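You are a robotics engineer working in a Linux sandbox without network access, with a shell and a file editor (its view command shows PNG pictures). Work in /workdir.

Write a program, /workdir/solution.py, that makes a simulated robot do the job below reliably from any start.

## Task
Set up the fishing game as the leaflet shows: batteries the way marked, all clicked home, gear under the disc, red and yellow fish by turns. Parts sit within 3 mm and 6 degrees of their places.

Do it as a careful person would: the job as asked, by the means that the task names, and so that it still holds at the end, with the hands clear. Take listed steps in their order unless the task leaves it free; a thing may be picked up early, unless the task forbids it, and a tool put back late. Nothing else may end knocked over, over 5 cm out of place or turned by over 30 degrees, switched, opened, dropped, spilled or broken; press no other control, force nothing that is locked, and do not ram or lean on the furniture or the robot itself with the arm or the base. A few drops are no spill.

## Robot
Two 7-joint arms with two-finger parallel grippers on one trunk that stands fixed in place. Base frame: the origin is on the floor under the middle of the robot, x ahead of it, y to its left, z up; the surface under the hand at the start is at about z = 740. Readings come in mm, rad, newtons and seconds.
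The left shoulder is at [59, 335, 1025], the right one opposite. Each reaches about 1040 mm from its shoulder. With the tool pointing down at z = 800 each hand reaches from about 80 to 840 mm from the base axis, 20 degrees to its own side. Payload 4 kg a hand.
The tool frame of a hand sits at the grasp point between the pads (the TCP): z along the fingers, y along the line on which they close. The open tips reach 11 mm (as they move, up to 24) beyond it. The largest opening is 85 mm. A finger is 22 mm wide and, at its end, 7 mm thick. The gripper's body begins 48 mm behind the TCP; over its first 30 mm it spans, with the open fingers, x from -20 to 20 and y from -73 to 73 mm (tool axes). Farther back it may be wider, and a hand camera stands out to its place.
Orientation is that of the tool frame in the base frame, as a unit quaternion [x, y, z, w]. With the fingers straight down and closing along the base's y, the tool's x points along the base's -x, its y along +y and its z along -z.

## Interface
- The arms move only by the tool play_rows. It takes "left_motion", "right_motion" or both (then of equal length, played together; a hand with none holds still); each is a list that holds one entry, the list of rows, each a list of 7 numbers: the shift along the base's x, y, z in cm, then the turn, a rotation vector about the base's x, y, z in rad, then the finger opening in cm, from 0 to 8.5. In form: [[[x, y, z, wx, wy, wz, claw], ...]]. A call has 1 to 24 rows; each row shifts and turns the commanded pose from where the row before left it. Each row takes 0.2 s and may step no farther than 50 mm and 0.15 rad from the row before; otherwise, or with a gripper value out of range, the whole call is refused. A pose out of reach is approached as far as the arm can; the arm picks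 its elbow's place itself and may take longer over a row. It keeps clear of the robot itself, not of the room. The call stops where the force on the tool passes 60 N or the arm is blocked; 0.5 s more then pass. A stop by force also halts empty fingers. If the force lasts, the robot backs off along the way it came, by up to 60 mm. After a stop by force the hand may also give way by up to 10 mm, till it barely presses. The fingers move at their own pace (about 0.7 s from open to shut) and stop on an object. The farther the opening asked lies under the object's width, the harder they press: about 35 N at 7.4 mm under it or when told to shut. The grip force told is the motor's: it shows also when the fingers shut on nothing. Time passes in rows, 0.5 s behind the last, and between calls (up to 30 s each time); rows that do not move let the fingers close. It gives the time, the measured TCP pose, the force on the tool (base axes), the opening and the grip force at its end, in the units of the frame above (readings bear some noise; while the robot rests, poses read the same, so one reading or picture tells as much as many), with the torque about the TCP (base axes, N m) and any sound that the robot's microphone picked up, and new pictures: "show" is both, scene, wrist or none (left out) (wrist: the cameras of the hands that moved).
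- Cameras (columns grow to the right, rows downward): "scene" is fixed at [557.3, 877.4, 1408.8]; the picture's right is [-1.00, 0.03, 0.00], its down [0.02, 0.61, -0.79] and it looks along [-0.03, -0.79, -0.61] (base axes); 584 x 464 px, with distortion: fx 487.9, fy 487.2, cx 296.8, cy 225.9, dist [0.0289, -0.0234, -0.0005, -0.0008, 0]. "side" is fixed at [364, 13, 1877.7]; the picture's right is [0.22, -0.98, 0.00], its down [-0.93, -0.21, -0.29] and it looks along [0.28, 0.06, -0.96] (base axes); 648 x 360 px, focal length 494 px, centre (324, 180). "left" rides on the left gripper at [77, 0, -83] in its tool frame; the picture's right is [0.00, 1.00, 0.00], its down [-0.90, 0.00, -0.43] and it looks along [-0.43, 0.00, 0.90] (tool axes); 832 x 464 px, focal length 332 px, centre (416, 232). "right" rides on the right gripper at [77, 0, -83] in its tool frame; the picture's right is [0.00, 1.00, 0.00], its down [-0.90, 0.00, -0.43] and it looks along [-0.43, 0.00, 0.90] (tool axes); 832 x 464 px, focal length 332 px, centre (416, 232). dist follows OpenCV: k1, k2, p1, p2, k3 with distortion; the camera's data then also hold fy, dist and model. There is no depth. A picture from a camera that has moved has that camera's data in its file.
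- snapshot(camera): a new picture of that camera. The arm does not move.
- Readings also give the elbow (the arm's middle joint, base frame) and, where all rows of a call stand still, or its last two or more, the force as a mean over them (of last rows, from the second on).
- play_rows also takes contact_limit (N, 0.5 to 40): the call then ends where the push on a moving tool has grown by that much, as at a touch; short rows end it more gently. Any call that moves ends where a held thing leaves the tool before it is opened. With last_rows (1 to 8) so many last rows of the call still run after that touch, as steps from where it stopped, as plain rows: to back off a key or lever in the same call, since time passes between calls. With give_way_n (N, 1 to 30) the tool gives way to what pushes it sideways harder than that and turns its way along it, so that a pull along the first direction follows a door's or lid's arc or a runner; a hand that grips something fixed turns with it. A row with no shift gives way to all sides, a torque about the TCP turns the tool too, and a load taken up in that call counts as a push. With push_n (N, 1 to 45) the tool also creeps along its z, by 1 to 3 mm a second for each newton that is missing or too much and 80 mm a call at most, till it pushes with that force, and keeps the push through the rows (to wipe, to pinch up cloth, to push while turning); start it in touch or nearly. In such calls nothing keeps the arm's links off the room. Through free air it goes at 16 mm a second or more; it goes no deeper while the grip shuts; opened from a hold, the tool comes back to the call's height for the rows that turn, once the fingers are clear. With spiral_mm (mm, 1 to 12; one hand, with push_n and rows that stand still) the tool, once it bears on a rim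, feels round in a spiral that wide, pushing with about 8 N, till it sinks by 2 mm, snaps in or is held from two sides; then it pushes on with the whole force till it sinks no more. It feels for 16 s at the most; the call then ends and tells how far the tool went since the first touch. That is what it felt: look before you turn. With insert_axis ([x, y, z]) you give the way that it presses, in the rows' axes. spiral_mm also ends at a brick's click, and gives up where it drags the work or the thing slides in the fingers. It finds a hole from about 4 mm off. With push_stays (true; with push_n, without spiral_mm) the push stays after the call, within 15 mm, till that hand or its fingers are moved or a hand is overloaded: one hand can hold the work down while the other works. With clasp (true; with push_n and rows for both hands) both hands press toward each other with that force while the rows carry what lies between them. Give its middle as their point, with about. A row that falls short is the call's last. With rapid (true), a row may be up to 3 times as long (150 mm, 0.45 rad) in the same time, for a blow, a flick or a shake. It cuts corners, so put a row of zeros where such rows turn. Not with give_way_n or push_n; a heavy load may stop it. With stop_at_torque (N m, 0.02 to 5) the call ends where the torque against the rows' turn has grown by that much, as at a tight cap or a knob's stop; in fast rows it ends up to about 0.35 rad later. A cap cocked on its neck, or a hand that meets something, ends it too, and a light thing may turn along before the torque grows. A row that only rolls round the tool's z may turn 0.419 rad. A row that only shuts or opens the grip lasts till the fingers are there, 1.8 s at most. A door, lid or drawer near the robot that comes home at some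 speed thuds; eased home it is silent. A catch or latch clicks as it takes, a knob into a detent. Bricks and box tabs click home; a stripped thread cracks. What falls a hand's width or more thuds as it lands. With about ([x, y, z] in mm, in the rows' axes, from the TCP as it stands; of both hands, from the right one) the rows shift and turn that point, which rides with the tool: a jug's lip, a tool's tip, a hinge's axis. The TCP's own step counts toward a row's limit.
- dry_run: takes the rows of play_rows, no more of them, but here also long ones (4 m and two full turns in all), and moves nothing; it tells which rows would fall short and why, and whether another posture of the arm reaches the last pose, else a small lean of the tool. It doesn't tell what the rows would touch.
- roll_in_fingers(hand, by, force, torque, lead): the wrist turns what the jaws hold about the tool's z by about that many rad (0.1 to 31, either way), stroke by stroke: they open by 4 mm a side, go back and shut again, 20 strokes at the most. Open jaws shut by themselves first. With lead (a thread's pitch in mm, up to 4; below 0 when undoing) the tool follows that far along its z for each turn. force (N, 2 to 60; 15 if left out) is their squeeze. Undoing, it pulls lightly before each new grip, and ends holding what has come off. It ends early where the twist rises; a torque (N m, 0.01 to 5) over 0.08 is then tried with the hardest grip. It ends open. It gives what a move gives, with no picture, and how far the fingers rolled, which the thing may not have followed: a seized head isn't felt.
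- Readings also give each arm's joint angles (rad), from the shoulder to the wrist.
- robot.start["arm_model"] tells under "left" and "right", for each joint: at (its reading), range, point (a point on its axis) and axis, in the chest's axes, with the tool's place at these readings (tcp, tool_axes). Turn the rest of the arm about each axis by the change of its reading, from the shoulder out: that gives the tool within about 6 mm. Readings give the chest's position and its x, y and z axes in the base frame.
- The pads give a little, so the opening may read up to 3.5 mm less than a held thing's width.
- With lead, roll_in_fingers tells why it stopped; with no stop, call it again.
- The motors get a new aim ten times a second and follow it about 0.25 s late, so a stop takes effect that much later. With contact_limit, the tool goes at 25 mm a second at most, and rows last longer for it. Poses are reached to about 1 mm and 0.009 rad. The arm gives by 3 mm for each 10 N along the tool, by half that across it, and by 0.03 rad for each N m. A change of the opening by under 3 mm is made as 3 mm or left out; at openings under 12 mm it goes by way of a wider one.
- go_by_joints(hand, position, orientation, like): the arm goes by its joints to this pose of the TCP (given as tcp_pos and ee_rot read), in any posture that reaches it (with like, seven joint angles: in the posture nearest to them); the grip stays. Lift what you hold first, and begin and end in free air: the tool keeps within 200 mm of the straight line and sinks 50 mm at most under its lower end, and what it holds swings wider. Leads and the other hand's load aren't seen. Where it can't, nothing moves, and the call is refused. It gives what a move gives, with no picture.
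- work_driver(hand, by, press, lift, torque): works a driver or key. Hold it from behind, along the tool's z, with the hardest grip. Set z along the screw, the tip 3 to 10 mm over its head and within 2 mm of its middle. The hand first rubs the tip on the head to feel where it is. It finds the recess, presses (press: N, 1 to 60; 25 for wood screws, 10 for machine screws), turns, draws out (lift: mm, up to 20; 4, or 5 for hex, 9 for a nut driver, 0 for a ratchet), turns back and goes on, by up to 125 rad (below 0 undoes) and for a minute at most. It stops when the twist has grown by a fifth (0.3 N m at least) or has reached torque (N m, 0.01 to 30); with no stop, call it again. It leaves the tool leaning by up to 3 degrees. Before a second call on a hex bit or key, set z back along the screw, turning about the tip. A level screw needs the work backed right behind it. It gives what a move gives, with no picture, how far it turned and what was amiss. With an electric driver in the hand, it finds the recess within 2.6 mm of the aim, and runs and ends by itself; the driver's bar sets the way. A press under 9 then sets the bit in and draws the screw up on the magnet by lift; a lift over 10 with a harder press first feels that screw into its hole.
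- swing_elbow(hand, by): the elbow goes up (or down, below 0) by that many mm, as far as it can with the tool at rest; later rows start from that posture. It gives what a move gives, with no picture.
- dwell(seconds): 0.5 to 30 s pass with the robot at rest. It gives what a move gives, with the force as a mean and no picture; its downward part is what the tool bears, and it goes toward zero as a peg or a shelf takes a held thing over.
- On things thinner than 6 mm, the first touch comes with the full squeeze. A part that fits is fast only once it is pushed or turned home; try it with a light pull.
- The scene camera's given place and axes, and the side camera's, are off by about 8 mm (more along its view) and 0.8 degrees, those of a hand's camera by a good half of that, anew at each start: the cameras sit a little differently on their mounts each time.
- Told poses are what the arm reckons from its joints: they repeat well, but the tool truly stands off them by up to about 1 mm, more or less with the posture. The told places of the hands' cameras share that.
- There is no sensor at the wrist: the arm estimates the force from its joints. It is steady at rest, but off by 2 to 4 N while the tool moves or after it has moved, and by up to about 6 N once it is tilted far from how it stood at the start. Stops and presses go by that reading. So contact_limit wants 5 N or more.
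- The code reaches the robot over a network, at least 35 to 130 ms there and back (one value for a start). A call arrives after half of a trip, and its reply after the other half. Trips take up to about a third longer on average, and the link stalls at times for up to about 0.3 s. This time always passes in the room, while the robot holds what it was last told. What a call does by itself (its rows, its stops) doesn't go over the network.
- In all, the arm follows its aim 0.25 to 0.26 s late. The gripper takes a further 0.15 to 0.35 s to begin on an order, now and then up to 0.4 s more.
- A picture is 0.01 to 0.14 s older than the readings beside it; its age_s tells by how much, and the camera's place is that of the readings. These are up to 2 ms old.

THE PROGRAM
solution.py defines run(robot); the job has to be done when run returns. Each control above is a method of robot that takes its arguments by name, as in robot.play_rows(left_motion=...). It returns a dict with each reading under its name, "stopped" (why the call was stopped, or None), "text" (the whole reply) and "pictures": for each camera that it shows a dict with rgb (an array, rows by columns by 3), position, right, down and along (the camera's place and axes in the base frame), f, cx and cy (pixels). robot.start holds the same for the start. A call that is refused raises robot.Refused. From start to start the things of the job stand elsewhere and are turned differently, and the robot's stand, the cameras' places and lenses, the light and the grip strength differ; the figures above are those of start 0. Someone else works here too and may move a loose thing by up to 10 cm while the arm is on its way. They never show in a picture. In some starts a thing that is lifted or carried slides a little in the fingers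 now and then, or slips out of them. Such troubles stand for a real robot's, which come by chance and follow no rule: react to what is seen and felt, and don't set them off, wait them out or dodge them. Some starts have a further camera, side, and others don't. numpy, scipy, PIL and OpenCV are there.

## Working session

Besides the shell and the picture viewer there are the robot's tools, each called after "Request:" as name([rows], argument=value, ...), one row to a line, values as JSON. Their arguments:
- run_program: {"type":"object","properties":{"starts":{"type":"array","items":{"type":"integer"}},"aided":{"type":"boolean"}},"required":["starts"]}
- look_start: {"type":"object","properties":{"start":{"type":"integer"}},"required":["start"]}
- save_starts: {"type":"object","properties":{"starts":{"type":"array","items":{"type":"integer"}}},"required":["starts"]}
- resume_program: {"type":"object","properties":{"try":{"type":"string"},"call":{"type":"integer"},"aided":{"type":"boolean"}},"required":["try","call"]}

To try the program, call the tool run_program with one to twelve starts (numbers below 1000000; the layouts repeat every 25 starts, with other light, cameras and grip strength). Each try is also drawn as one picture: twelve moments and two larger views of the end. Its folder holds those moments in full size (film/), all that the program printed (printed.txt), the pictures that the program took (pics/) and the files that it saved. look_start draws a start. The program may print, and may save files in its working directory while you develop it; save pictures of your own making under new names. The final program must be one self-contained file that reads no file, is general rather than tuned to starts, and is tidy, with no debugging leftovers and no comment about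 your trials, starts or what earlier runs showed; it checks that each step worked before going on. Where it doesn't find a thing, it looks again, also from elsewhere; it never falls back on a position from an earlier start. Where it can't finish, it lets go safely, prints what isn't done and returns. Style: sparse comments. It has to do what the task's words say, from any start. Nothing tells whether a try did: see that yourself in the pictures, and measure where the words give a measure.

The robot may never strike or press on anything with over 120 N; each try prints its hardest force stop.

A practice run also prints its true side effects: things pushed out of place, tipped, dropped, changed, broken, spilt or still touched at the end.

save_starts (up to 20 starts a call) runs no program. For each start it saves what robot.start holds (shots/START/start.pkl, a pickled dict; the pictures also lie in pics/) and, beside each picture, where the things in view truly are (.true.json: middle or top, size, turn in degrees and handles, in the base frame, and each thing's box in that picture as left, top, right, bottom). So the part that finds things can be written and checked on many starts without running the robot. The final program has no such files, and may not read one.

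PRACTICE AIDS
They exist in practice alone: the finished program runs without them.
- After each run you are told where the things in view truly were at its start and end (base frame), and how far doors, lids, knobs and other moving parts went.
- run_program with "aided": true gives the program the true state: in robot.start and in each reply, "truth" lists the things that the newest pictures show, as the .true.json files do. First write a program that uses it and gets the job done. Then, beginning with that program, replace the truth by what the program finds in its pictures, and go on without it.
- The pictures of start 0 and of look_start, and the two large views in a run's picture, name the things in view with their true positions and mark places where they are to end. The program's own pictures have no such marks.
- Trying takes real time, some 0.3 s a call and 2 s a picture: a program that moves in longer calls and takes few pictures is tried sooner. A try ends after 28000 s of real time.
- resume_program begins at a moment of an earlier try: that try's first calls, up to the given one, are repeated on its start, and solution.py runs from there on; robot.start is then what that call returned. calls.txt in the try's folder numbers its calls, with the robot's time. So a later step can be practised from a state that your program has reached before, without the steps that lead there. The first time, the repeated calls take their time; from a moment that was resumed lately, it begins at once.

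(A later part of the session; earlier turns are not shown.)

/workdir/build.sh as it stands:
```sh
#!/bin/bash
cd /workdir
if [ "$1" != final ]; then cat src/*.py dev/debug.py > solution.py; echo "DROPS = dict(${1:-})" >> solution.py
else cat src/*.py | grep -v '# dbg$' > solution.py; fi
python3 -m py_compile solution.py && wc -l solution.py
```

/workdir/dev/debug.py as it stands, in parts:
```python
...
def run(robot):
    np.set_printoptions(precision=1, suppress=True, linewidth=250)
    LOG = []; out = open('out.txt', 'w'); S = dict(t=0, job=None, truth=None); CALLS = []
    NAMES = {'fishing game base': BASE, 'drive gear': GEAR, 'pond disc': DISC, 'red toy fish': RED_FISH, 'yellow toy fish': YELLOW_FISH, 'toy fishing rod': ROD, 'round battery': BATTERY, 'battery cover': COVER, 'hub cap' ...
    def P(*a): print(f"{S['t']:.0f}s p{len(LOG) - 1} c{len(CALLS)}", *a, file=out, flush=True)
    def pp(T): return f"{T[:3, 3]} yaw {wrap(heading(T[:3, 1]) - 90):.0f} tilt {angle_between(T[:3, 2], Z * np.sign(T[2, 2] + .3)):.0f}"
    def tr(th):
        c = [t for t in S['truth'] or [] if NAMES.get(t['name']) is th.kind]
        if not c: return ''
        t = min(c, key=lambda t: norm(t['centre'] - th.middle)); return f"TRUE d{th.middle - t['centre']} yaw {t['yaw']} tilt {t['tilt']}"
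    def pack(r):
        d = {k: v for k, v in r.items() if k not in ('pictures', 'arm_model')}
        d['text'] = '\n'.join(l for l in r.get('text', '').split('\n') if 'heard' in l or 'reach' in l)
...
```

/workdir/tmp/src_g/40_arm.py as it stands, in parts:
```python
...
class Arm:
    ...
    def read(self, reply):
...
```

View /workdir/runs/028_start2021/film.png

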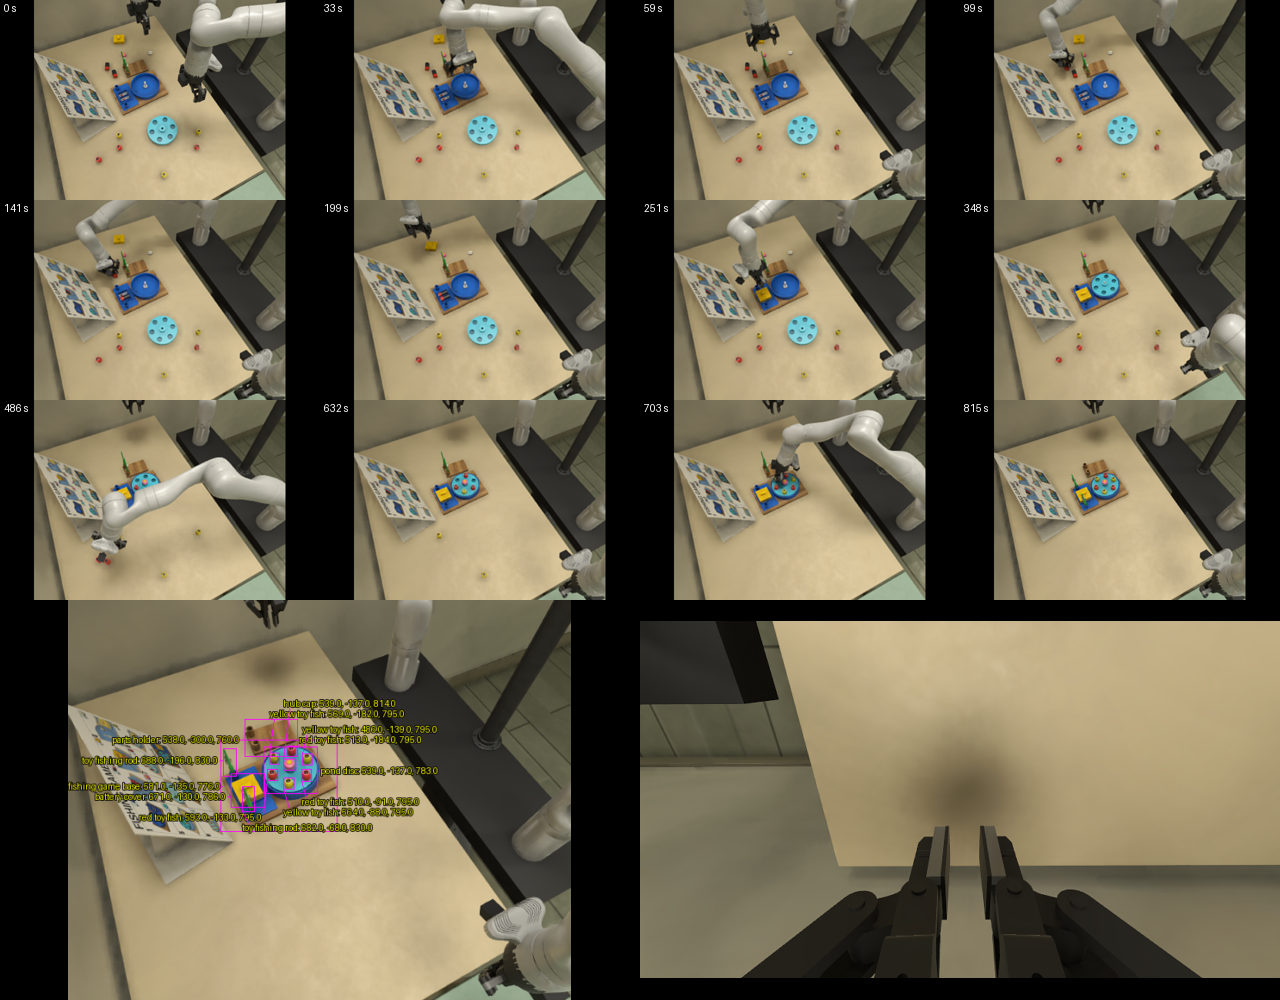

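Request:
resume_program(try="027_start2021", call=76, aided=true)

```text
start 2021: the program crashed; ended at 170 s after 0 calls; force stops 0; side effects: none; picture: runs/029_start2021/film.png
truly, at the start (base frame, mm): fishing game base middle [581.0, -135.0, 776.0], turned 3.0 degrees; drive gear middle [403.0, -374.0, 745.0], turned -83.0 degrees; pond disc middle [564.0, 137.0, 760.0], turned -131.0 degrees; red toy fish middle [792.0, 127.0, 760.0], turned 94.0 degrees; yellow toy fish middle [772.0, 70.0, 760.0], turned -106.0 degrees; red toy fish middle [897.0, 138.0, 760.0], turned 109.0 degrees; yellow toy fish middle [407.0, 228.0, 760.0], turned -62.0 degrees; red toy fish middle [452.0, 290.0, 760.0], turned -176.0 degrees; yellow toy fish middle [651.0, 332.0, 760.0], turned 131.0 degrees; toy fishing rod middle [590.0, -274.0, 820.0], turned -92.0 degrees; toy fishing rod middle [588.0, -330.0, 820.0], turned -92.0 degrees; round battery middle [691.0, -383.0, 753.0], turned 70.0 degrees; round battery middle [668.0, -309.0, 753.0], turned 84.0 degrees; battery cover middle [546.0, -574.0, 758.0], turned 70.0 degrees; hub cap middle [564.0, -433.0, 749.0], turned -115.0 degrees; parts holder middle [538.0, -300.0, 760.0], turned -92.0 degrees
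truly, at the end (base frame, mm): fishing game base middle [581.0, -135.0, 776.0], turned 3.0 degrees; drive gear middle [403.0, -374.0, 745.0], turned -83.0 degrees; pond disc middle [564.0, 137.0, 760.0], turned -131.0 degrees; red toy fish middle [792.0, 127.0, 760.0], turned 94.0 degrees; yellow toy fish middle [772.0, 70.0, 760.0], turned -106.0 degrees; red toy fish middle [897.0, 138.0, 760.0], turned 109.0 degrees; yellow toy fish middle [407.0, 228.0, 760.0], turned -62.0 degrees; red toy fish middle [452.0, 290.0, 760.0], turned -176.0 degrees; yellow toy fish middle [651.0, 332.0, 760.0], turned 131.0 degrees; toy fishing rod middle [590.0, -274.0, 820.0], turned -92.0 degrees; toy fishing rod middle [588.0, -330.0, 820.0], turned -92.0 degrees; round battery middle [670.0, -115.0, 773.0], turned 3.0 degrees; round battery middle [621.0, -305.0, 753.0], turned 85.0 degrees; battery cover middle [546.0, -574.0, 758.0], turned 70.0 degrees; hub cap middle [564.0, -433.0, 749.0], turned -115.0 degrees; parts holder middle [538.0, -300.0, 760.0], turned -92.0 degrees
Traceback (most recent call last):
  File "solution.py", line 2095, in run
    rng = np.random.default_rng(int(1000 * sum(robot.start['left_tcp_pos']) + robot.start['pictures']['left']['rgb'].sum()))
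                                                                              ~~~~~~~~~~~~~~~~~~~~~~~^^^^^^^^
KeyError: 'left'
```

```bash
cd /workdir && cat src/40_arm.py; sed -n 305,385p src/60_job.py
```

```text
# ---------------------------------------------------------------- arms

UPPER_ARM, FOREARM, HAND = 420.8, 314.3, 309.5
Posture = namedtuple("Posture", "stretch twist bend roll lean elbow")


class Trouble(Exception):
    """A step did not go as planned."""


class Missing(Exception):
    """The job cannot go on."""


class Arm:
    def __init__(self, robot, name):
        self.robot, self.name = robot, name
        self.side = 1 if name == "left" else -1
        start = robot.start
        self.shoulder = np.add(start["chest position"], [59, 335 * self.side, 0])
        self.clicked = False
        self.read(start)
        self.aim = self.pose
        self.opening = min(self.width, 85)
        self.camera = Camera()
        self.home = pointing_down((420, 510 * self.side, 980), 90 * self.side)

    def read(self, reply):
        def value(key):
            return np.array(reply[f"{self.name}_{key}"], float)
        self.pose = frame(value("tcp_pos"), Rotation.from_quat(value("ee_rot")).as_matrix())
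        self.force, self.width = value("contact_force"), float(value("width"))
        self.joints, self.elbow = np.degrees(value("joint angles")), value("elbow")
        self.clicked |= any(line.startswith("heard") and ("snap" in line or "click" in line)
                            for line in reply.get("text", "").split("\n"))
        self.reply = reply

    def order(self, control, **arguments):
        try:
            self.read(getattr(self.robot, control)(**arguments))
        except self.robot.Refused as refusal:
            self.aim = self.pose
            raise Trouble(f"the {self.name} arm refused a move") from refusal

    def picture(self):
        return self.camera, self.reply["pictures"][self.name]["rgb"], self.pose, self.width

    def posture(self, pose):
        """How the arm stands for a pose of the tool, with the elbow at its highest."""
        axis = pose[..., :3, 2]
        line = pose[..., :3, 3] - HAND * axis - self.shoulder
        stretch = norm(line)
        along = np.minimum((UPPER_ARM ** 2 - FOREARM ** 2 + stretch ** 2) / (2 * stretch), UPPER_ARM)[..., None]
        hinge = unit(np.cross(Z, line))
        upper = along * unit(line) + np.sqrt(UPPER_ARM ** 2 - along ** 2) * np.cross(unit(line), hinge)
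        forearm = unit(line - upper)
        bend = unit(np.cross(forearm, axis))
        return Posture(stretch, angle_about(hinge, bend, forearm), angle_between(forearm, axis),
                       angle_about(bend, -pose[..., :3, 1], axis), 90 - angle_between(upper, line * (1, 1, 0)),
                       self.shoulder + upper)

    def strain(self, pose, limit=1):
        """0 for an easy pose, more near the joints' ends, infinite beyond them or where the shoulder flips over."""
        stretch, twist, bend, roll, lean, _ = self.posture(pose)
        near = np.array([(stretch - 685) / 40, (300 - stretch) / 45, (abs(twist) - 45) / 35,
                         (bend - 95) / 17, (32 - bend) / 20, (abs(roll) - 140) / 25])
        return np.where((near.max(0) > limit) | (lean < 11 / limit ** 2), np.inf, (np.maximum(near, 0) ** 2).sum(0))

    def eased(self, pose):
        """The pose, leaning just enough for the wrist to be neither too far nor too near."""
        axis = unit(np.cross(pose[:3, 3] - self.shoulder, Z))
        for _ in range(40):
            posture = self.posture(pose)
            way = 1 if posture.stretch > 726 or posture.bend > 113 else -1 if posture.lean < 10 else 0
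            if not way:
                break
            pose = turned_about(pose, way * axis, pose[:3, 3])
        return pose

    def split(self, pose):
        """The tool's lean, the wrist's bearing from the shoulder and the tool's yaw against it."""
        lean = swing(-Z, pose[:3, 2])
        bearing = heading(pose[:3, 3] - HAND * pose[:3, 2] - self.shoulder)
        return lean, bearing, wrap(heading(turn(-lean) @ pose[:3, 0]) - bearing)

    def path(self, goals, step=40):
        """Poses, one a row, through the goals; the wrist turns the way that its last joint allows."""
        poses, start = [], self.aim
        lean, bearing, yaw = self.split(start)
        joint = -self.side * (self.joints[6] + self.joints[4] * np.cos(np.radians(self.joints[5])))
        yaw = bearing + joint + wrap(yaw - joint)
        for goal in goals:
            new_lean, bearing, new_yaw = self.split(goal)
            if turn_between(goal, start) < 10 and norm(goal[:2, 3] - start[:2, 3]) < 30:
                new_yaw = yaw + wrap(bearing + new_yaw - yaw)
            else:
                roll = -self.posture(goal).roll
                new_yaw = bearing + roll + wrap(new_yaw - roll)
            shift = goal[:3, 3] - start[:3, 3]
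            rows = int(max(norm(shift) / step, np.hypot(new_yaw - yaw, norm(new_lean - lean)) / 7.5)) + 1
            for part in np.arange(1, rows + 1) / rows:
                upright = pointing_down(start[:3, 3] + part * shift, yaw + part * (new_yaw - yaw) + 180)
                poses.append(turned_about(upright, lean + part * (new_lean - lean), upright[:3, 3]))
            start, lean, yaw = goal, new_lean, new_yaw
        return poses

    def play(self, poses, show="none", **options):
        """Plays the poses as rows and tells whether they all ran."""
        for done in range(0, len(poses), 24):
            rows = []
            for pose in poses[done:done + 24]:
                spin = np.radians(turn_of(pose[:3, :3] @ self.aim[:3, :3].T))
                row = [*(pose[:3, 3] - self.aim[:3, 3]) / 10, *spin, self.opening / 10]
                rows.append([round(float(value), 5) for value in row])
                self.aim = pose
            options[f"{self.name}_motion"] = [rows]
            self.order("play_rows", show=show if done + 24 >= len(poses) else "none", **options)
            if self.reply["stopped"] or "out of reach" in self.reply["text"]:
                self.aim = self.pose
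                return False
        return True

    def move(self, *goals, step=40, rest=0, **options):
        poses = self.path(goals, step)
        done = self.play(poses + poses[-1:] * rest, **options)
        if "out of reach" in self.reply["text"]:
            reached = np.argmin([norm((pose - self.pose)[:3, 3]) + turn_between(pose, self.pose) for pose in poses])
            self.play(self.path(poses[:reached][:-9:-1]), options.get("show", "none"))
        if done and norm(self.force) < 6:
            lag = self.pose[:3, 3] - self.aim[:3, 3]
            spin = turn_of(self.pose[:3, :3] @ self.aim[:3, :3].T)
            share = 1 if norm(lag) > 2 or norm(spin) > 1.2 else 0.3
            self.aim = frame(self.aim[:3, 3] + share * lag, turn(share * spin) @ self.aim[:3, :3])
        return done

    def set_fingers(self, opening, **options):
        self.opening = float(np.clip(opening, 0, 85))
        return self.play([self.aim] * 3, **options)

    def raise_elbow(self, slack):
        if norm(self.elbow - self.posture(self.pose).elbow) > slack:
            self.order("swing_elbow", hand=self.name, by=200)

    @property
    def flipped(self):
        return max(abs(self.joints[[0, 2, 4]])) > 115 or self.joints[5] < 0

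    def unwind(self, pose):
        """Goes by the joints to a pose, with shoulder and wrist the usual way round."""
        posture = self.posture(pose)
        joints = [-self.side * self.split(pose)[1], posture.lean, 0, 90, 0, posture.bend, self.side * posture.roll]
        self.order("go_by_joints", hand=self.name, position=pose[:3, 3].tolist(), like=np.radians(joints).tolist(),
                   orientation=Rotation.from_matrix(pose[:3, :3]).as_quat().tolist())
        self.aim = self.pose


        self.scene.held, arm.clicked = thing, False
        self.scene.due.add(thing.kind)
        self.first_hold = self.lost = None
        self.go(arm.aim, look=True)
        self.go(shifted(arm.aim, 36 * Z), step=9)

    # ---- putting

    def line_up(self, plan):
        """Brings the held part over its seat; gives the plan as the last close look has it."""
        seat, thing, arm = plan.seat, plan.thing, self.arm
        for _ in range(8):
            if seat.carrier:
                self.find(BASE)
            plan = self.planner.transfer(thing, [(0, seat)], self.scene.relief())
            if not plan.arm or self.scene.in_the_way(thing.kind, plan.goal):
                break
            hover = shifted(plan.goal @ inverse(thing.place), (seat.depth + 14) * Z)
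            if not self.over(hover):
                self.travel(hover)
            elif abs(arm.aim[2, 3] - hover[2, 3]) > 8:
                self.come_down(hover)
            elif not seat.carrier or seat.carrier.view is self.view:
                return plan
            else:
                self.planner.failed.append((arm, hover))
        raise Trouble(f"the {seat.kind.name} cannot be lined up as it is held")

    def put(self, plan):
        """Lowers the part into its seat and lets go; where it stands on a rim, tries again beside."""
        arm, seat, thing = self.arm, plan.seat, plan.thing
        for offset in OFFSETS if seat.carrier else OFFSETS[:1]:
            plan = self.line_up(plan)
            tool = plan.goal @ inverse(thing.place)
            tool = shifted(tool, turn(Z * heading(tool[:3, 0])) @ offset)
            entry = shifted(tool, (seat.depth + 4) * Z)
            self.go(shifted(tool, (arm.aim[2, 3] - tool[2, 3]) * Z), entry, step=8, rest=2)
            arm.aim = arm.pose
            arm.move(entry, entry, shifted(tool, (0 if seat.release else -4) * Z), step=2.5, rest=1, contact_limit=7)
            self.check_hold()
            short = arm.pose[2, 3] - tool[2, 3]
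            self.short = short  # dbg
            if short < seat.play:
                break
            self.go(shifted(tool, (seat.depth + 14) * Z), step=8, look=True)
            if thing.kind is GEAR:
                thing.votes = 0
                self.measure_hold()
        else:
            self.planner.failed.append((arm, tool))
            raise Trouble(f"the {seat.kind.name} does not go in")
        if seat.carrier and seat.carrier.kind is DISC:
            self.true_up(seat.carrier)
        self.let_go()
        if seat.carrier:
            self.enter(seat, thing)
        self.go(shifted(arm.aim, 15 * Z), step=5)
        self.go(shifted(tool, HOVER * Z), step=15, look=True)

    def true_up(self, disc):
        """Turns the disc back to its place by the fish that the hand holds in it."""
        for _ in range(3):
            if abs(heading(disc.place[:, 0])) > 1.2:
                back = np.clip(-heading(disc.place[:, 0]), -4, 4)
                self.go(turned_about(self.arm.aim, back * Z, disc.middle), step=1.5, look=True)

    def enter(self, seat, thing):
        """Notes a part as being in its seat."""
        spin = wrap(heading((inverse(seat.pose) @ thing.pose)[:, 0]), thing.kind.period) if thing.kind.round else 0
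        thing.attach(seat.carrier)
        thing.place = shifted(seat.place, seat.proud * Z) @ flat(0, 0, 0, spin)
        self.scene.seated.append(thing)
        seat.part = thing

    def let_go(self):
        self.scene.held.attach(None)
        self.scene.held = None
        self.arm.set_fingers(self.arm.width + (4 if self.arm.width > 13 else 10))

    def in_place(self, seat, lead=1):
        """Whether the part is in its seat; looks from other sides till the views that say so have this lead."""
```

```bash
cd /workdir && python3 - <<'E'
p='dev/debug.py'
s=open(p).read()
s=s.replace("""    np.set_printoptions(precision=1, suppress=True, linewidth=250)
""","""    np.set_printoptions(precision=1, suppress=True, linewidth=250)
    if not all(n in robot.start.get('pictures', {}) for n in ('left', 'right')):
        robot.start = {**robot.start, **robot.play_rows(show='wrist', **{n + '_motion': [[[0] * 6 + [7]] * 4] for n in ('left', 'right')})}
""",1)
open(p,'w').write(s)
E
./build.sh "{'pre':1}"
```

```text
2141 solution.py
```

Request:
resume_program(try="027_start2021", call=76, aided=true)

```text
start 2021: the program ran to its end; ended at 848 s after 308 calls; force stops 0; side effects: none; picture: runs/030_start2021/film.png
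truly, at the start (base frame, mm): fishing game base middle [581.0, -135.0, 776.0], turned 3.0 degrees; drive gear middle [403.0, -374.0, 745.0], turned -83.0 degrees; pond disc middle [564.0, 137.0, 760.0], turned -131.0 degrees; red toy fish middle [792.0, 127.0, 760.0], turned 94.0 degrees; yellow toy fish middle [772.0, 70.0, 760.0], turned -106.0 degrees; red toy fish middle [897.0, 138.0, 760.0], turned 109.0 degrees; yellow toy fish middle [407.0, 228.0, 760.0], turned -62.0 degrees; red toy fish middle [452.0, 290.0, 760.0], turned -176.0 degrees; yellow toy fish middle [651.0, 332.0, 760.0], turned 131.0 degrees; toy fishing rod middle [590.0, -274.0, 820.0], turned -92.0 degrees; toy fishing rod middle [588.0, -330.0, 820.0], turned -92.0 degrees; round battery middle [691.0, -383.0, 753.0], turned 70.0 degrees; round battery middle [668.0, -309.0, 753.0], turned 84.0 degrees; battery cover middle [546.0, -574.0, 758.0], turned 70.0 degrees; hub cap middle [564.0, -433.0, 749.0], turned -115.0 degrees; parts holder middle [538.0, -300.0, 760.0], turned -92.0 degrees
truly, at the end (base frame, mm): fishing game base middle [581.0, -135.0, 776.0], turned 3.0 degrees; drive gear middle [597.0, -134.0, 765.0], turned -87.0 degrees; pond disc middle [539.0, -137.0, 783.0], turned -117.0 degrees; red toy fish middle [509.0, -92.0, 795.0], turned 0.0 degrees; yellow toy fish middle [569.0, -182.0, 795.0], turned 4.0 degrees; red toy fish middle [514.0, -185.0, 795.0], turned 5.0 degrees; yellow toy fish middle [485.0, -139.0, 795.0], turned -68.0 degrees; red toy fish middle [593.0, -134.0, 795.0], turned 2.0 degrees; yellow toy fish middle [563.0, -89.0, 795.0], turned -85.0 degrees; toy fishing rod middle [688.0, -196.0, 830.0], turned 20.0 degrees; toy fishing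 rod middle [681.0, -68.0, 830.0], turned -5.0 degrees; round battery middle [670.0, -115.0, 773.0], turned 3.0 degrees; round battery middle [671.0, -145.0, 773.0], turned 2.0 degrees; battery cover middle [671.0, -130.0, 786.0], turned 3.0 degrees; hub cap middle [539.0, -137.0, 814.0], turned -146.0 degrees; parts holder middle [537.0, -300.0, 760.0], turned -93.0 degrees
```

```bash
cd /workdir && cat runs/030_start2021/printed.txt; grep -v 'held\|in_place\|lined' runs/030_start2021/out.txt | cut -c1-200 | sed -n '4,32p'; grep -n 'rod' runs/030_start2021/out.txt | tail -22 | cut -c1-200
```

```text
241s p9 c34    scene +holder[ 537. -299.  760.]t0 +battery[ 669. -116.  773.]t90 +hub cap[ 562. -433.  749.]t0 +rod[ 591. -273.  820.]t0
241s p9 c34    scene -red fish[ 620. -297.  752.] +battery[ 621. -305.  753.]t90
241s p9 c34    scene -yellow fish[771.  68. 760.]
241s p9 c34 DONE battery cpu 0
241s p9 c34   plan battery inf (0.9s) [ 621.  -305.1  752.8] yaw 85 tilt 90
254s p10 c35    scene +yellow fish[ 575. -570.  752.]t88 +gear[ 404. -375.  746.]t0
254s p10 c35   plan battery inf (0.9s) [ 620.6 -305.6  752.8] yaw 85 tilt 90
265s p12 c40  took w 5.2
282s p15 c48  put rod short -0.1 TRUE d[ 2.  -0.3 -0. ] yaw -96.0 tilt 0
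282s p15 c48   plan battery 4.1 (0.0s) right w 25.6 [ 622.9 -303.7  773.7] yaw -95 tilt 11 -> seat [ 673.4 -145.1  807.6] yaw -177 tilt 10 | thing [ 620.9 -305.4  752.8] yaw 85 tilt 90 TRUE d[-0.1 -0.
290s p16 c51    scene +cover[ 544. -579.  758.]t0
290s p16 c51   plan battery 4.2 (0.1s) right w 25.6 [ 624.7 -305.5  773.5] yaw -94 tilt 14 -> seat [ 673.4 -145.1  807.6] yaw -177 tilt 10 | thing [ 620.9 -307.1  752.8] yaw 86 tilt 90 TRUE d[-0.1 -2.
295s p17 c53   plan battery 3.1 (0.1s) right w 25.6 [ 626.1 -304.   773. ] yaw -94 tilt 18 -> seat [ 673.4 -145.1  807.6] yaw -177 tilt 10 | thing [ 620.5 -305.4  752.7] yaw 86 tilt 90 TRUE d[-0.5 -0.
304s p19 c58  took w 25.9
321s p22 c66  put battery short 0.5 TRUE d[-1.2 -0.1  0.5] yaw 2.0 tilt 141
328s p22 c68    TEXT heard: snap
330s p23 c70  press True short -0.4 TRUE d[-1.  -0.2 -0.5] yaw 2.0 tilt 138
330s p23 c70 DONE battery cpu 10
330s p23 c70   plan cover 0.6 (0.1s) right w 14 [ 544.1 -579.1  789.9] yaw -110 tilt 0 -> seat [ 669.9 -130.2  817.6] yaw -177 tilt 0 | thing [ 544.1 -579.1  740. ] yaw 70 tilt 0 TRUE d[-1.9 -5.1 -0. 
337s p24 c72   plan cover 0.1 (0.0s) right w 14 [ 545.3 -574.5  789.8] yaw -110 tilt 0 -> seat [ 669.9 -130.2  817.6] yaw -177 tilt 0 | thing [ 545.3 -574.5  739.9] yaw 70 tilt 0 TRUE d[-0.7 -0.5 -0.1
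345s p26 c77  took w 14.0
362s p28 c83  put cover short 1.2 TRUE d[ 0.1 -0.3 -1.2] yaw 3.0 tilt 0
367s p28 c85    TEXT heard: snap
369s p29 c87  press True short -0.1 TRUE d[-1.  -0.4 -0.3] yaw 3.0 tilt 0
369s p29 c87 DONE cover cpu 2
369s p29 c87   plan gear 2.0 (0.1s) right w 26.7 [ 404.6 -374.8  767.9] yaw -175 tilt 10 -> seat [ 597.9 -134.1  787.7] yaw -177 tilt 10 | thing [ 402.8 -375.   740. ] yaw 5 tilt 0 TRUE d[-0.2 -1.   0
374s p30 c89   plan gear 1.6 (0.1s) right w 26.7 [ 404.8 -373.4  767.9] yaw -172 tilt 10 -> seat [ 597.9 -134.1  787.7] yaw -177 tilt 10 | thing [ 403.  -373.7  740. ] yaw 8 tilt 0 TRUE d[0.  0.3 0.5]
378s p31 c91   plan gear 1.5 (0.1s) right w 26.7 [ 404.5 -373.5  767.9] yaw -173 tilt 10 -> seat [ 597.9 -134.1  787.7] yaw -177 tilt 10 | thing [ 402.7 -373.7  740. ] yaw 7 tilt 0 TRUE d[-0.3  0.3  0
387s p33 c96  took w 26.8
4:241s p9 c34    scene +holder[ 537. -299.  760.]t0 +battery[ 669. -116.  773.]t90 +hub cap[ 562. -433.  749.]t0 +rod[ 591. -273.  820.]t0
16:282s p15 c48  put rod short -0.1 TRUE d[ 2.  -0.3 -0. ] yaw -96.0 tilt 0
140:750s p89 c264   plan rod 0.9 (0.2s) right w 5.4 [ 589.4 -330.2  889.1] yaw -104 tilt 10 -> seat [681.5 -65.7 899.1] yaw -12 tilt 10 | thing [ 589.2 -330.4  749.7] yaw -89 tilt 0 TRUE d[ 1.3 -0.3 -
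141:755s p90 c266   plan rod 0.5 (0.0s) right w 5.4 [ 590.3 -330.3  889.4] yaw -101 tilt 10 -> seat [681.5 -65.7 899.1] yaw -12 tilt 10 | thing [ 590.3 -330.4  750. ] yaw -86 tilt 0 TRUE d[ 2.3 -0.4 -
147:782s p95 c279  put rod short 0.5 TRUE d[ 0.7  2.5 -0.1] yaw -5.0 tilt 0
148:782s p95 c279  in_place True rod [1, 0]
149:782s p95 c279 DONE rod cpu 2
150:782s p95 c279   plan rod 0.6 (0.1s) right w 5.4 [392.   57.7 878.4] yaw -13 tilt 0 -> seat [ 688.5 -193.4  898.2] yaw 93 tilt 0 | thing [392.1  57.7 740. ] yaw -103 tilt 0 TRUE d[ 0.1 -2.3 -0. ] y
151:787s p96 c281   plan rod 0.2 (0.1s) right w 5.4 [394.4  59.7 878.3] yaw -14 tilt 0 -> seat [ 688.4 -193.2  898.4] yaw 93 tilt 0 | thing [394.4  59.7 739.9] yaw -104 tilt 0 TRUE d[ 2.4 -0.3 -0.1] y
157:820s p101 c295  put rod short 0.0 TRUE d[-0.1  3.1 -0.1] yaw 20.0 tilt 0
158:820s p101 c295  in_place True rod [1, 0]
159:820s p101 c295 DONE rod cpu 2
166:830s p102 c299  in_place True rod [1, 0]
167:830s p102 c299  in_place True rod [1, 0]
174:840s p103 c304  in_place True rod [1, 0]
175:840s p103 c304  in_place True rod [1, 0]
```

```bash
cd /workdir; grep -n "due" src/*.py
```

```text
src/35_scene.py:258:        self.seated, self.due = [], set()
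src/35_scene.py:437:                if found or ROD not in self.due or found is None and len(self.of(ROD)) < ROD.count:
src/60_job.py:306:        self.scene.due.add(thing.kind)
src/60_job.py:479:        self.scene.due.add(seat.kind)
```

```bash
cd /workdir && cat src/50_plan.py
```

```text
# ---------------------------------------------------------------- planning

HOVER = 55
HANDY = np.array([520, 0, TABLE])
PITCHES = (0, 10, -10, 20, -20, 30, -30, 40, -40, 45, 50, 55, 60)


@dataclass(eq=False)
class Seat:
    """Where a part goes. It enters from depth above; free is the cost of any other turn about its z."""
    kind: Kind
    carrier: Thing
    place: np.ndarray
    depth: float = 0
    free: float = 0
    clicks: bool = False
    release: float = 0
    proud: float = 0
    part: Thing = None
    home: bool = False

    @property
    def pose(self):
        return self.carrier.pose @ self.place if self.carrier else self.place

    @property
    def play(self):
        """By how much a part may stop short and yet not stand on a rim."""
        return {ROD: 16, RED_FISH: 6, YELLOW_FISH: 6}.get(self.kind, 3.5) if self.carrier else 8

    def goals(self, holds):
        """The costs of the ways to let go of a part, and their poses for each of its poses in the hand."""
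        costs, spins = np.zeros(360 // self.kind.period), np.tile(range(0, 360, self.kind.period), (len(holds), 1))
        level = 90 - heading(holds[:, None, 1])
        if abs(self.place[2, 2]) < 0.5:
            if self.kind.round:
                costs, spins = np.zeros(2), level + heading(self.place[2]) + (0, 180)
        elif self.free < np.inf:
            costs, spins = np.r_[costs, [self.free] * 18], np.c_[spins, level + range(0, 360, 20)]
        turns = turn(spins.reshape(-1, 1) * Z).reshape(*spins.shape, 3, 3)
        return costs, shifted(self.pose, self.release * Z) @ frame(axes=turns)


@dataclass
class Plan:
    cost: float = np.inf
    arm: Arm = None
    thing: Thing = None
    hold: np.ndarray = None
    width: float = 0
    seat: Seat = None
    goal: np.ndarray = None


def cheapest(plans):
    return min(plans, key=lambda plan: plan.cost, default=Plan())


def fits_hand(kind, hold, width):
    x, y, z = apply(hold, kind.skin[::3]).T
    squeezed = (abs(x) < 11.5) & (z < tip_reach(width) + 1 - np.maximum(abs(x) - 8, 0)) & (abs(y) > width / 2 + 1.5)
    return not (squeezed | (abs(x) < 26) & (z < -44) | (z < -72)).any()


@lru_cache(50)
def grasps(kind, *up):
    """For each grip of a part whose direction up is given: costs, the part's poses in the hand, and the width."""
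    up, angles, found = unit(np.array(up)), np.arange(0, 360, 15), []
    if abs(up[2]) < 0.97:
        angles = heading(up) + np.r_[angles, -10, -5, 5, 10, 170, 175, 185, 190] + 90
    for point, directions, width, depth, cost in kind.grips:
        costs, holds = [], []
        for across in directions or [np.r_[polar(1, angle), 0] for angle in angles]:
            roll, rise = abs(across @ up), unit(up - across * (across @ up))
            for pitch in PITCHES if roll < 0.55 else ():
                along = turn(across * pitch) @ -rise
                axes = np.column_stack([np.cross(across, along), across, along])
                tool = frame(point - axes @ (np.clip(-pitch / 6, -4, 4), 0, tip_reach(width) - depth), axes)
                lowest = ((apply(tool, fingers(width)[0]) - point) @ rise).min()
                hold = inverse(shifted(tool, -rise * (lowest + depth)))
                if fits_hand(kind, hold, width):
                    costs.append(cost + 5 * roll + abs(pitch) / 40 + (pitch / 40) ** 2)
                    holds.append(hold)
        if holds:
            found.append((np.array(costs), np.array(holds), width))
    return found


def top_of(kind, pose):
    skin = apply(pose, kind.skin)
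    middle = skin[:, :2].mean(0)
    return np.r_[middle, skin[norm(skin[:, :2] - middle) < 8, 2].max()]


class Planner:
    def __init__(self, scene, arms):
        self.scene, self.arms = scene, arms
        self.failed, self.daring = [], 0

    def has_room(self, arm, tools):
        other, = set(self.arms) - {arm}
        wrist = tools[..., :2, 3] - HAND * tools[..., :2, 2]
        return ((norm(other.home[:2, 3] - tools[..., :2, 3]) > 270) & (norm(other.home[:2, 3] - wrist) > 200)
                & ((wrist[..., 0] > 170) | (arm.side * wrist[..., 1] > 200)))

    def reaching(self, arm, tools, opening, limit):
        """What the poses cost the arm, the things on the table aside."""
        slack, hull = 4 * bool(self.scene.held or self.daring), hand_hull(opening)
        costs = np.where(self.has_room(arm, tools) & (tools[..., 2, 2] < -0.35), 0, np.inf)
        costs[costs == 0] = arm.strain(tools[costs == 0], limit)
        fair = tools[costs < np.inf]
        y, z = ((fair[:, 1:3, :3] @ hull.T).min(2) + fair[:, 1:3, 3]).T
        extra = np.where((z < TABLE - 1 - self.daring) | (y < np.minimum(-660, fair[:, 1, 3] - 80) - slack), np.inf, 0)
        for other, pose in self.failed:
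            extra += 3 * (other is arm) * (norm(pose[:2, 3] - fair[:, :2, 3]) < 15) * (turn_between(pose, fair) < 25)
        costs[costs < np.inf] += extra
        return costs

    def crowding(self, arm, tool, opening, relief, load=np.zeros((0, 3))):
        """What it costs to come down between the things to a pose and to leave it upward."""
        tip_room, wrist_room = (0, 4) if self.scene.held or self.daring else (2, 8)
        tips, wrist = apply(tool, np.vstack(fingers(opening))), apply(tool, WRIST)
        if (relief.overlap(tips, tip_room) > 1 - tip_room / 2 + self.daring
                or relief.overlap(wrist, wrist_room) > 4 - wrist_room):
            return np.inf
        cost = sum(price for points, margin, price in
                   ((tips, 5, 1), (tips, 10, 0.2), (wrist, 14, 1.5), (wrist, 20, 0.5), (wrist, 30, 0.2))
                   if relief.overlap(points, margin) > 0)
        rise = max(relief.overlap(np.vstack([tips, wrist, apply(tool, load)]), 20) + 10, HOVER)
        return cost + 0.5 * min(arm.strain(shifted(tool, rise * Z)), 4 if self.scene.held or self.daring else np.inf)

    def gape(self, width):
        return min(round(width + (7 if self.daring else 13)), 85)

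    def picks(self, thing, limit):
        """Arm, costs, poses in the hand and width of the ways to have hold of the thing."""
        if thing is self.scene.held:
            yield thing.carrier, np.zeros(1), thing.place[None], thing.carrier.width
            return
        for (costs, holds, width), arm in product(grasps(thing.kind, *thing.pose[2, :3].round(3)), self.arms):
            tools = thing.pose @ inverse(holds)
            way = norm(tools[:, :2, 3] - arm.pose[:2, 3]) + 2 * turn_between(tools, arm.pose)
            costs = costs + np.minimum(way / 100, 0.4) + way / 5000 + self.reaching(arm, tools, self.gape(width), limit)
            if costs.min() < np.inf:
                yield arm, costs[costs < np.inf], holds[costs < np.inf], width

    def placings(self, arm, thing, holds, width, seat, limit):
        """Costs and poses of the ways to let go at the seat, for each pose in the hand."""
        costs, goals = seat.goals(holds)
        tools = goals @ inverse(holds)[:, None]
        arrived = thing is self.scene.held and norm((seat.pose - thing.pose)[:2, 3]) < 30
        costs = costs + turn_between(goals, thing.pose) / (60 if arrived else 900)
        costs += (angle_between(tools[..., :3, 2], -Z) / 50) ** 4
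        if seat.kind is DISC and seat.carrier:
            costs += 2 * np.maximum(-tools[..., :3, 0] @ seat.carrier.pose[:3, 0], 0)
        return costs + self.reaching(arm, tools, round(width + 4), limit), goals

    def transfer(self, thing, seats, relief):
        """The cheapest way to take the thing to one of the seats, which come with a cost."""
        held, best = thing is self.scene.held, Plan()
        limit = 1 if held else 0.92 if thing in self.scene.things else 0.82
        for arm, costs, holds, width in self.picks(thing, limit):
            @lru_cache(None)
            def taking(hold):
                return 0 if held else self.crowding(arm, thing.pose @ inverse(holds[hold]), self.gape(width), relief,
                                                    apply(holds[hold], thing.kind.hull))
            for extra, seat in sorted(seats, key=first):
                if extra + costs.min() >= best.cost:
                    break
                bounds, goals = self.placings(arm, thing, holds, width, seat, limit)
                bounds += extra + costs[:, None]
                for hold, goal in zip(*np.unravel_index(np.argsort(bounds, None), bounds.shape)):
                    if bounds[hold, goal] >= best.cost:
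                        break
                    if bounds[hold, goal] + taking(hold) < best.cost:
                        cost = bounds[hold, goal] + taking(hold) + self.crowding(
                            arm, goals[hold, goal] @ inverse(holds[hold]), round(width + 4), relief,
                            apply(holds[hold], thing.kind.hull))
                        best = cheapest([best, Plan(cost, arm, thing, holds[hold], width, seat, goals[hold, goal])])
        return best

    def touching(self, top, yaw, relief, way=0 * X):
        """Arm and pose for shut fingers, best lengthwise along yaw, that touch a point and go some way."""
        options = list(product(range(0, 360, 15), PITCHES))
        tools = np.array([pointing_down(top, yaw + aside) @ frame(axes=turn(Y * pitch))
                          @ frame((8.2 * np.sign(pitch), 0, -tip_reach(0))) for aside, pitch in options])
        shifts, best = spaced(0 * X, way, 30) + Z, (np.inf, None, None)
        for arm in self.arms:
            costs = np.array([abs(pitch) / 20 + abs(wrap(aside, 180)) / 90 for aside, pitch in options])
            costs += 0.5 * (norm(arm.pose[:3, 3] - top) > 200) + turn_between(tools, arm.pose) / 100
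            costs += sum(self.reaching(arm, shifted(tools, shift), 0, 0.92) for shift in shifts)
            for cost, tool in sorted(zip(costs, tools), key=first):
                for shift in shifts:
                    if cost < best[0]:
                        cost += self.crowding(arm, shifted(tool, shift), 0, relief)
                best = min(best, (cost, arm, tool), key=first)
        return best[1:]

    def dragging(self, thing):
        """Arm, pose and way for shut fingers that draw a part, by its top or from behind, to a better place."""
        kind, axis, relief = thing.kind, thing.pose[:3, 2], self.scene.relief(thing)
        skin, ways = apply(thing.pose, kind.skin), []
        for angle in heading(axis if abs(axis[2]) < 0.5 else thing.pose[:, 0]) + np.arange(0, 360, 30):
            for length in range(12, 157, 12):
                way = np.r_[polar(length, angle), 0]
                if relief.sunk(skin + way) > relief.sunk(skin) or not on_table(thing.middle + 1.5 * way):
                    break
                if length in (24, 60, 108, 156):
                    there = shifted(thing.pose, way)
                    cost = self.transfer(Thing(kind, there), [(0, Seat(kind, None, there))], relief).cost
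                    crowding = np.mean([relief.sunk(skin + way, room) for room in (14, 30)])
                    remote = norm(thing.middle + way - HANDY) / 50
                    ways.append((min(cost, 12) + 3 * crowding + remote + length / 100, way))
        for _, way in sorted(ways, key=first):
            roll = (way - axis * (axis @ way)) * (kind.round and kind is not ROD and abs(axis[2]) < 0.5)
            arm = None
            if norm(roll) < 25:
                top, rise = top_of(kind, thing.pose) - roll / 4, -1.5
                arm, tool = self.touching(top, heading(way), relief, way)
            if not arm and norm(roll) > 0.8 * norm(way):
                behind, rise = unit(way) * (6 + np.ptp(skin[:, 2])), 6
                foot = np.r_[(skin.mean(0) - behind)[:2], skin[:, 2].min() + 1]
                way = way + behind / 2
                arm, tool = self.touching(foot, heading(way), relief, way)
            if arm:
                return arm, tool, way + rise * Z
        raise Trouble(f"no hand can get at the {kind.name}")

    def spots(self, thing, rest, relief):
        """A few seats on the bare table, with their costs, within easy reach and well away from other things."""
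        places = box(380, 720, -400, 400, TABLE, TABLE, 15)
        room = int(thing.kind.radius) + 12
        costs = (np.where(relief.heights(places, room) > TABLE, np.inf, 0)
                 + (relief.heights(places, room + 24) > TABLE) + 2 * (relief.heights(places, 120) > TABLE + 90)
                 + norm(places - HANDY) / 300 + norm(places - thing.middle) / 1000)
        yaws = [0] if thing.kind.round and abs(rest[2, 2]) > 0.9 else range(0, 360, 45)
        seats = []
        while len(seats) < max(3 * len(yaws), 4) and costs.min() < np.inf:
            place = places[costs.argmin()]
            seats += [(costs.min(), Seat(thing.kind, None, thing.kind.resting(turn(Z * yaw) @ rest, place, TABLE)))
                      for yaw in yaws]
            costs[norm(places - place) < 130] = np.inf
        return seats

    def choose(self, things, seat):
        """A plan that takes one of the things to the seat, or first to a better spot on the table."""
        reliefs = {thing: self.scene.relief(thing) for thing in things}
        best = cheapest(self.transfer(thing, [(0, seat)], reliefs[thing]) for thing in things)
        for thing, relief in reliefs.items():
            onward = [(0, seat)]
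            for rank, rest in enumerate(thing.kind.rests):
                if best.cost > 6 + 8 * rank:
                    spots = [(cost + 3 + min(self.transfer(Thing(thing.kind, spot.pose), onward, relief).cost,
                                             25 + 10 * rank), spot) for cost, spot in self.spots(thing, rest, relief)]
                    spots.sort(key=first)
                    onward += spots[:3]
                    best = cheapest([best, self.transfer(thing, spots, relief)])
        return best

    def clearing(self, thing):
        """A plan that takes a loose neighbour of the thing away from it."""
        near = [other for other in self.scene.things if other.kind.grips and not other.carrier
                and 0 < norm((other.middle - thing.middle)[:2]) < thing.kind.radius + other.kind.radius + 25]
        plans = []
        for other in near:
            relief = self.scene.relief(other)
            spots = self.spots(other, turn(other.kind.righting(other.pose[:3, :3])) @ other.pose[:3, :3], relief)
            spots = [(cost + norm(other.middle - thing.middle) / 10, spot) for cost, spot in spots
                     if norm(spot.pose[:3, 3] - thing.middle) > 170]
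            plans.append(self.transfer(other, spots, relief))
        return cheapest(plans)

    def next_move(self, things, seat, most_daring):
        """A plan for one of the things or for a neighbour, with less room round the hand if need be."""
        for daring in range(most_daring + 1):
            self.daring = daring
            plan = self.choose(things, seat)
            plan = plan if plan.arm else self.clearing(things[0])
            if plan.arm:
                break
        return plan

    def routes(self, start, end, radius):
        """Turning points for a carried part, best first: its way should be short, low and over the bare table."""
        relief, bends = self.scene.relief(), np.vstack([(start + end) / 2, box(380, 700, -480, 480, 0, 0, 40)])
        along, costs = np.linspace(0, 1, 25)[:, None, None], 0
        for tip in (start, end):
            points = (bends + along * (tip - bends)).reshape(-1, 3)
            heights = relief.heights(points, int(radius) + 35) - TABLE
            near = relief.heights(points, int(radius) + 65) > TABLE + 5
            costs += norm((tip - bends)[:, :2]) * (1 + heights / 40 + (heights > 5) + near).reshape(25, -1).mean(0)
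        return bends[np.argsort(costs)]
```

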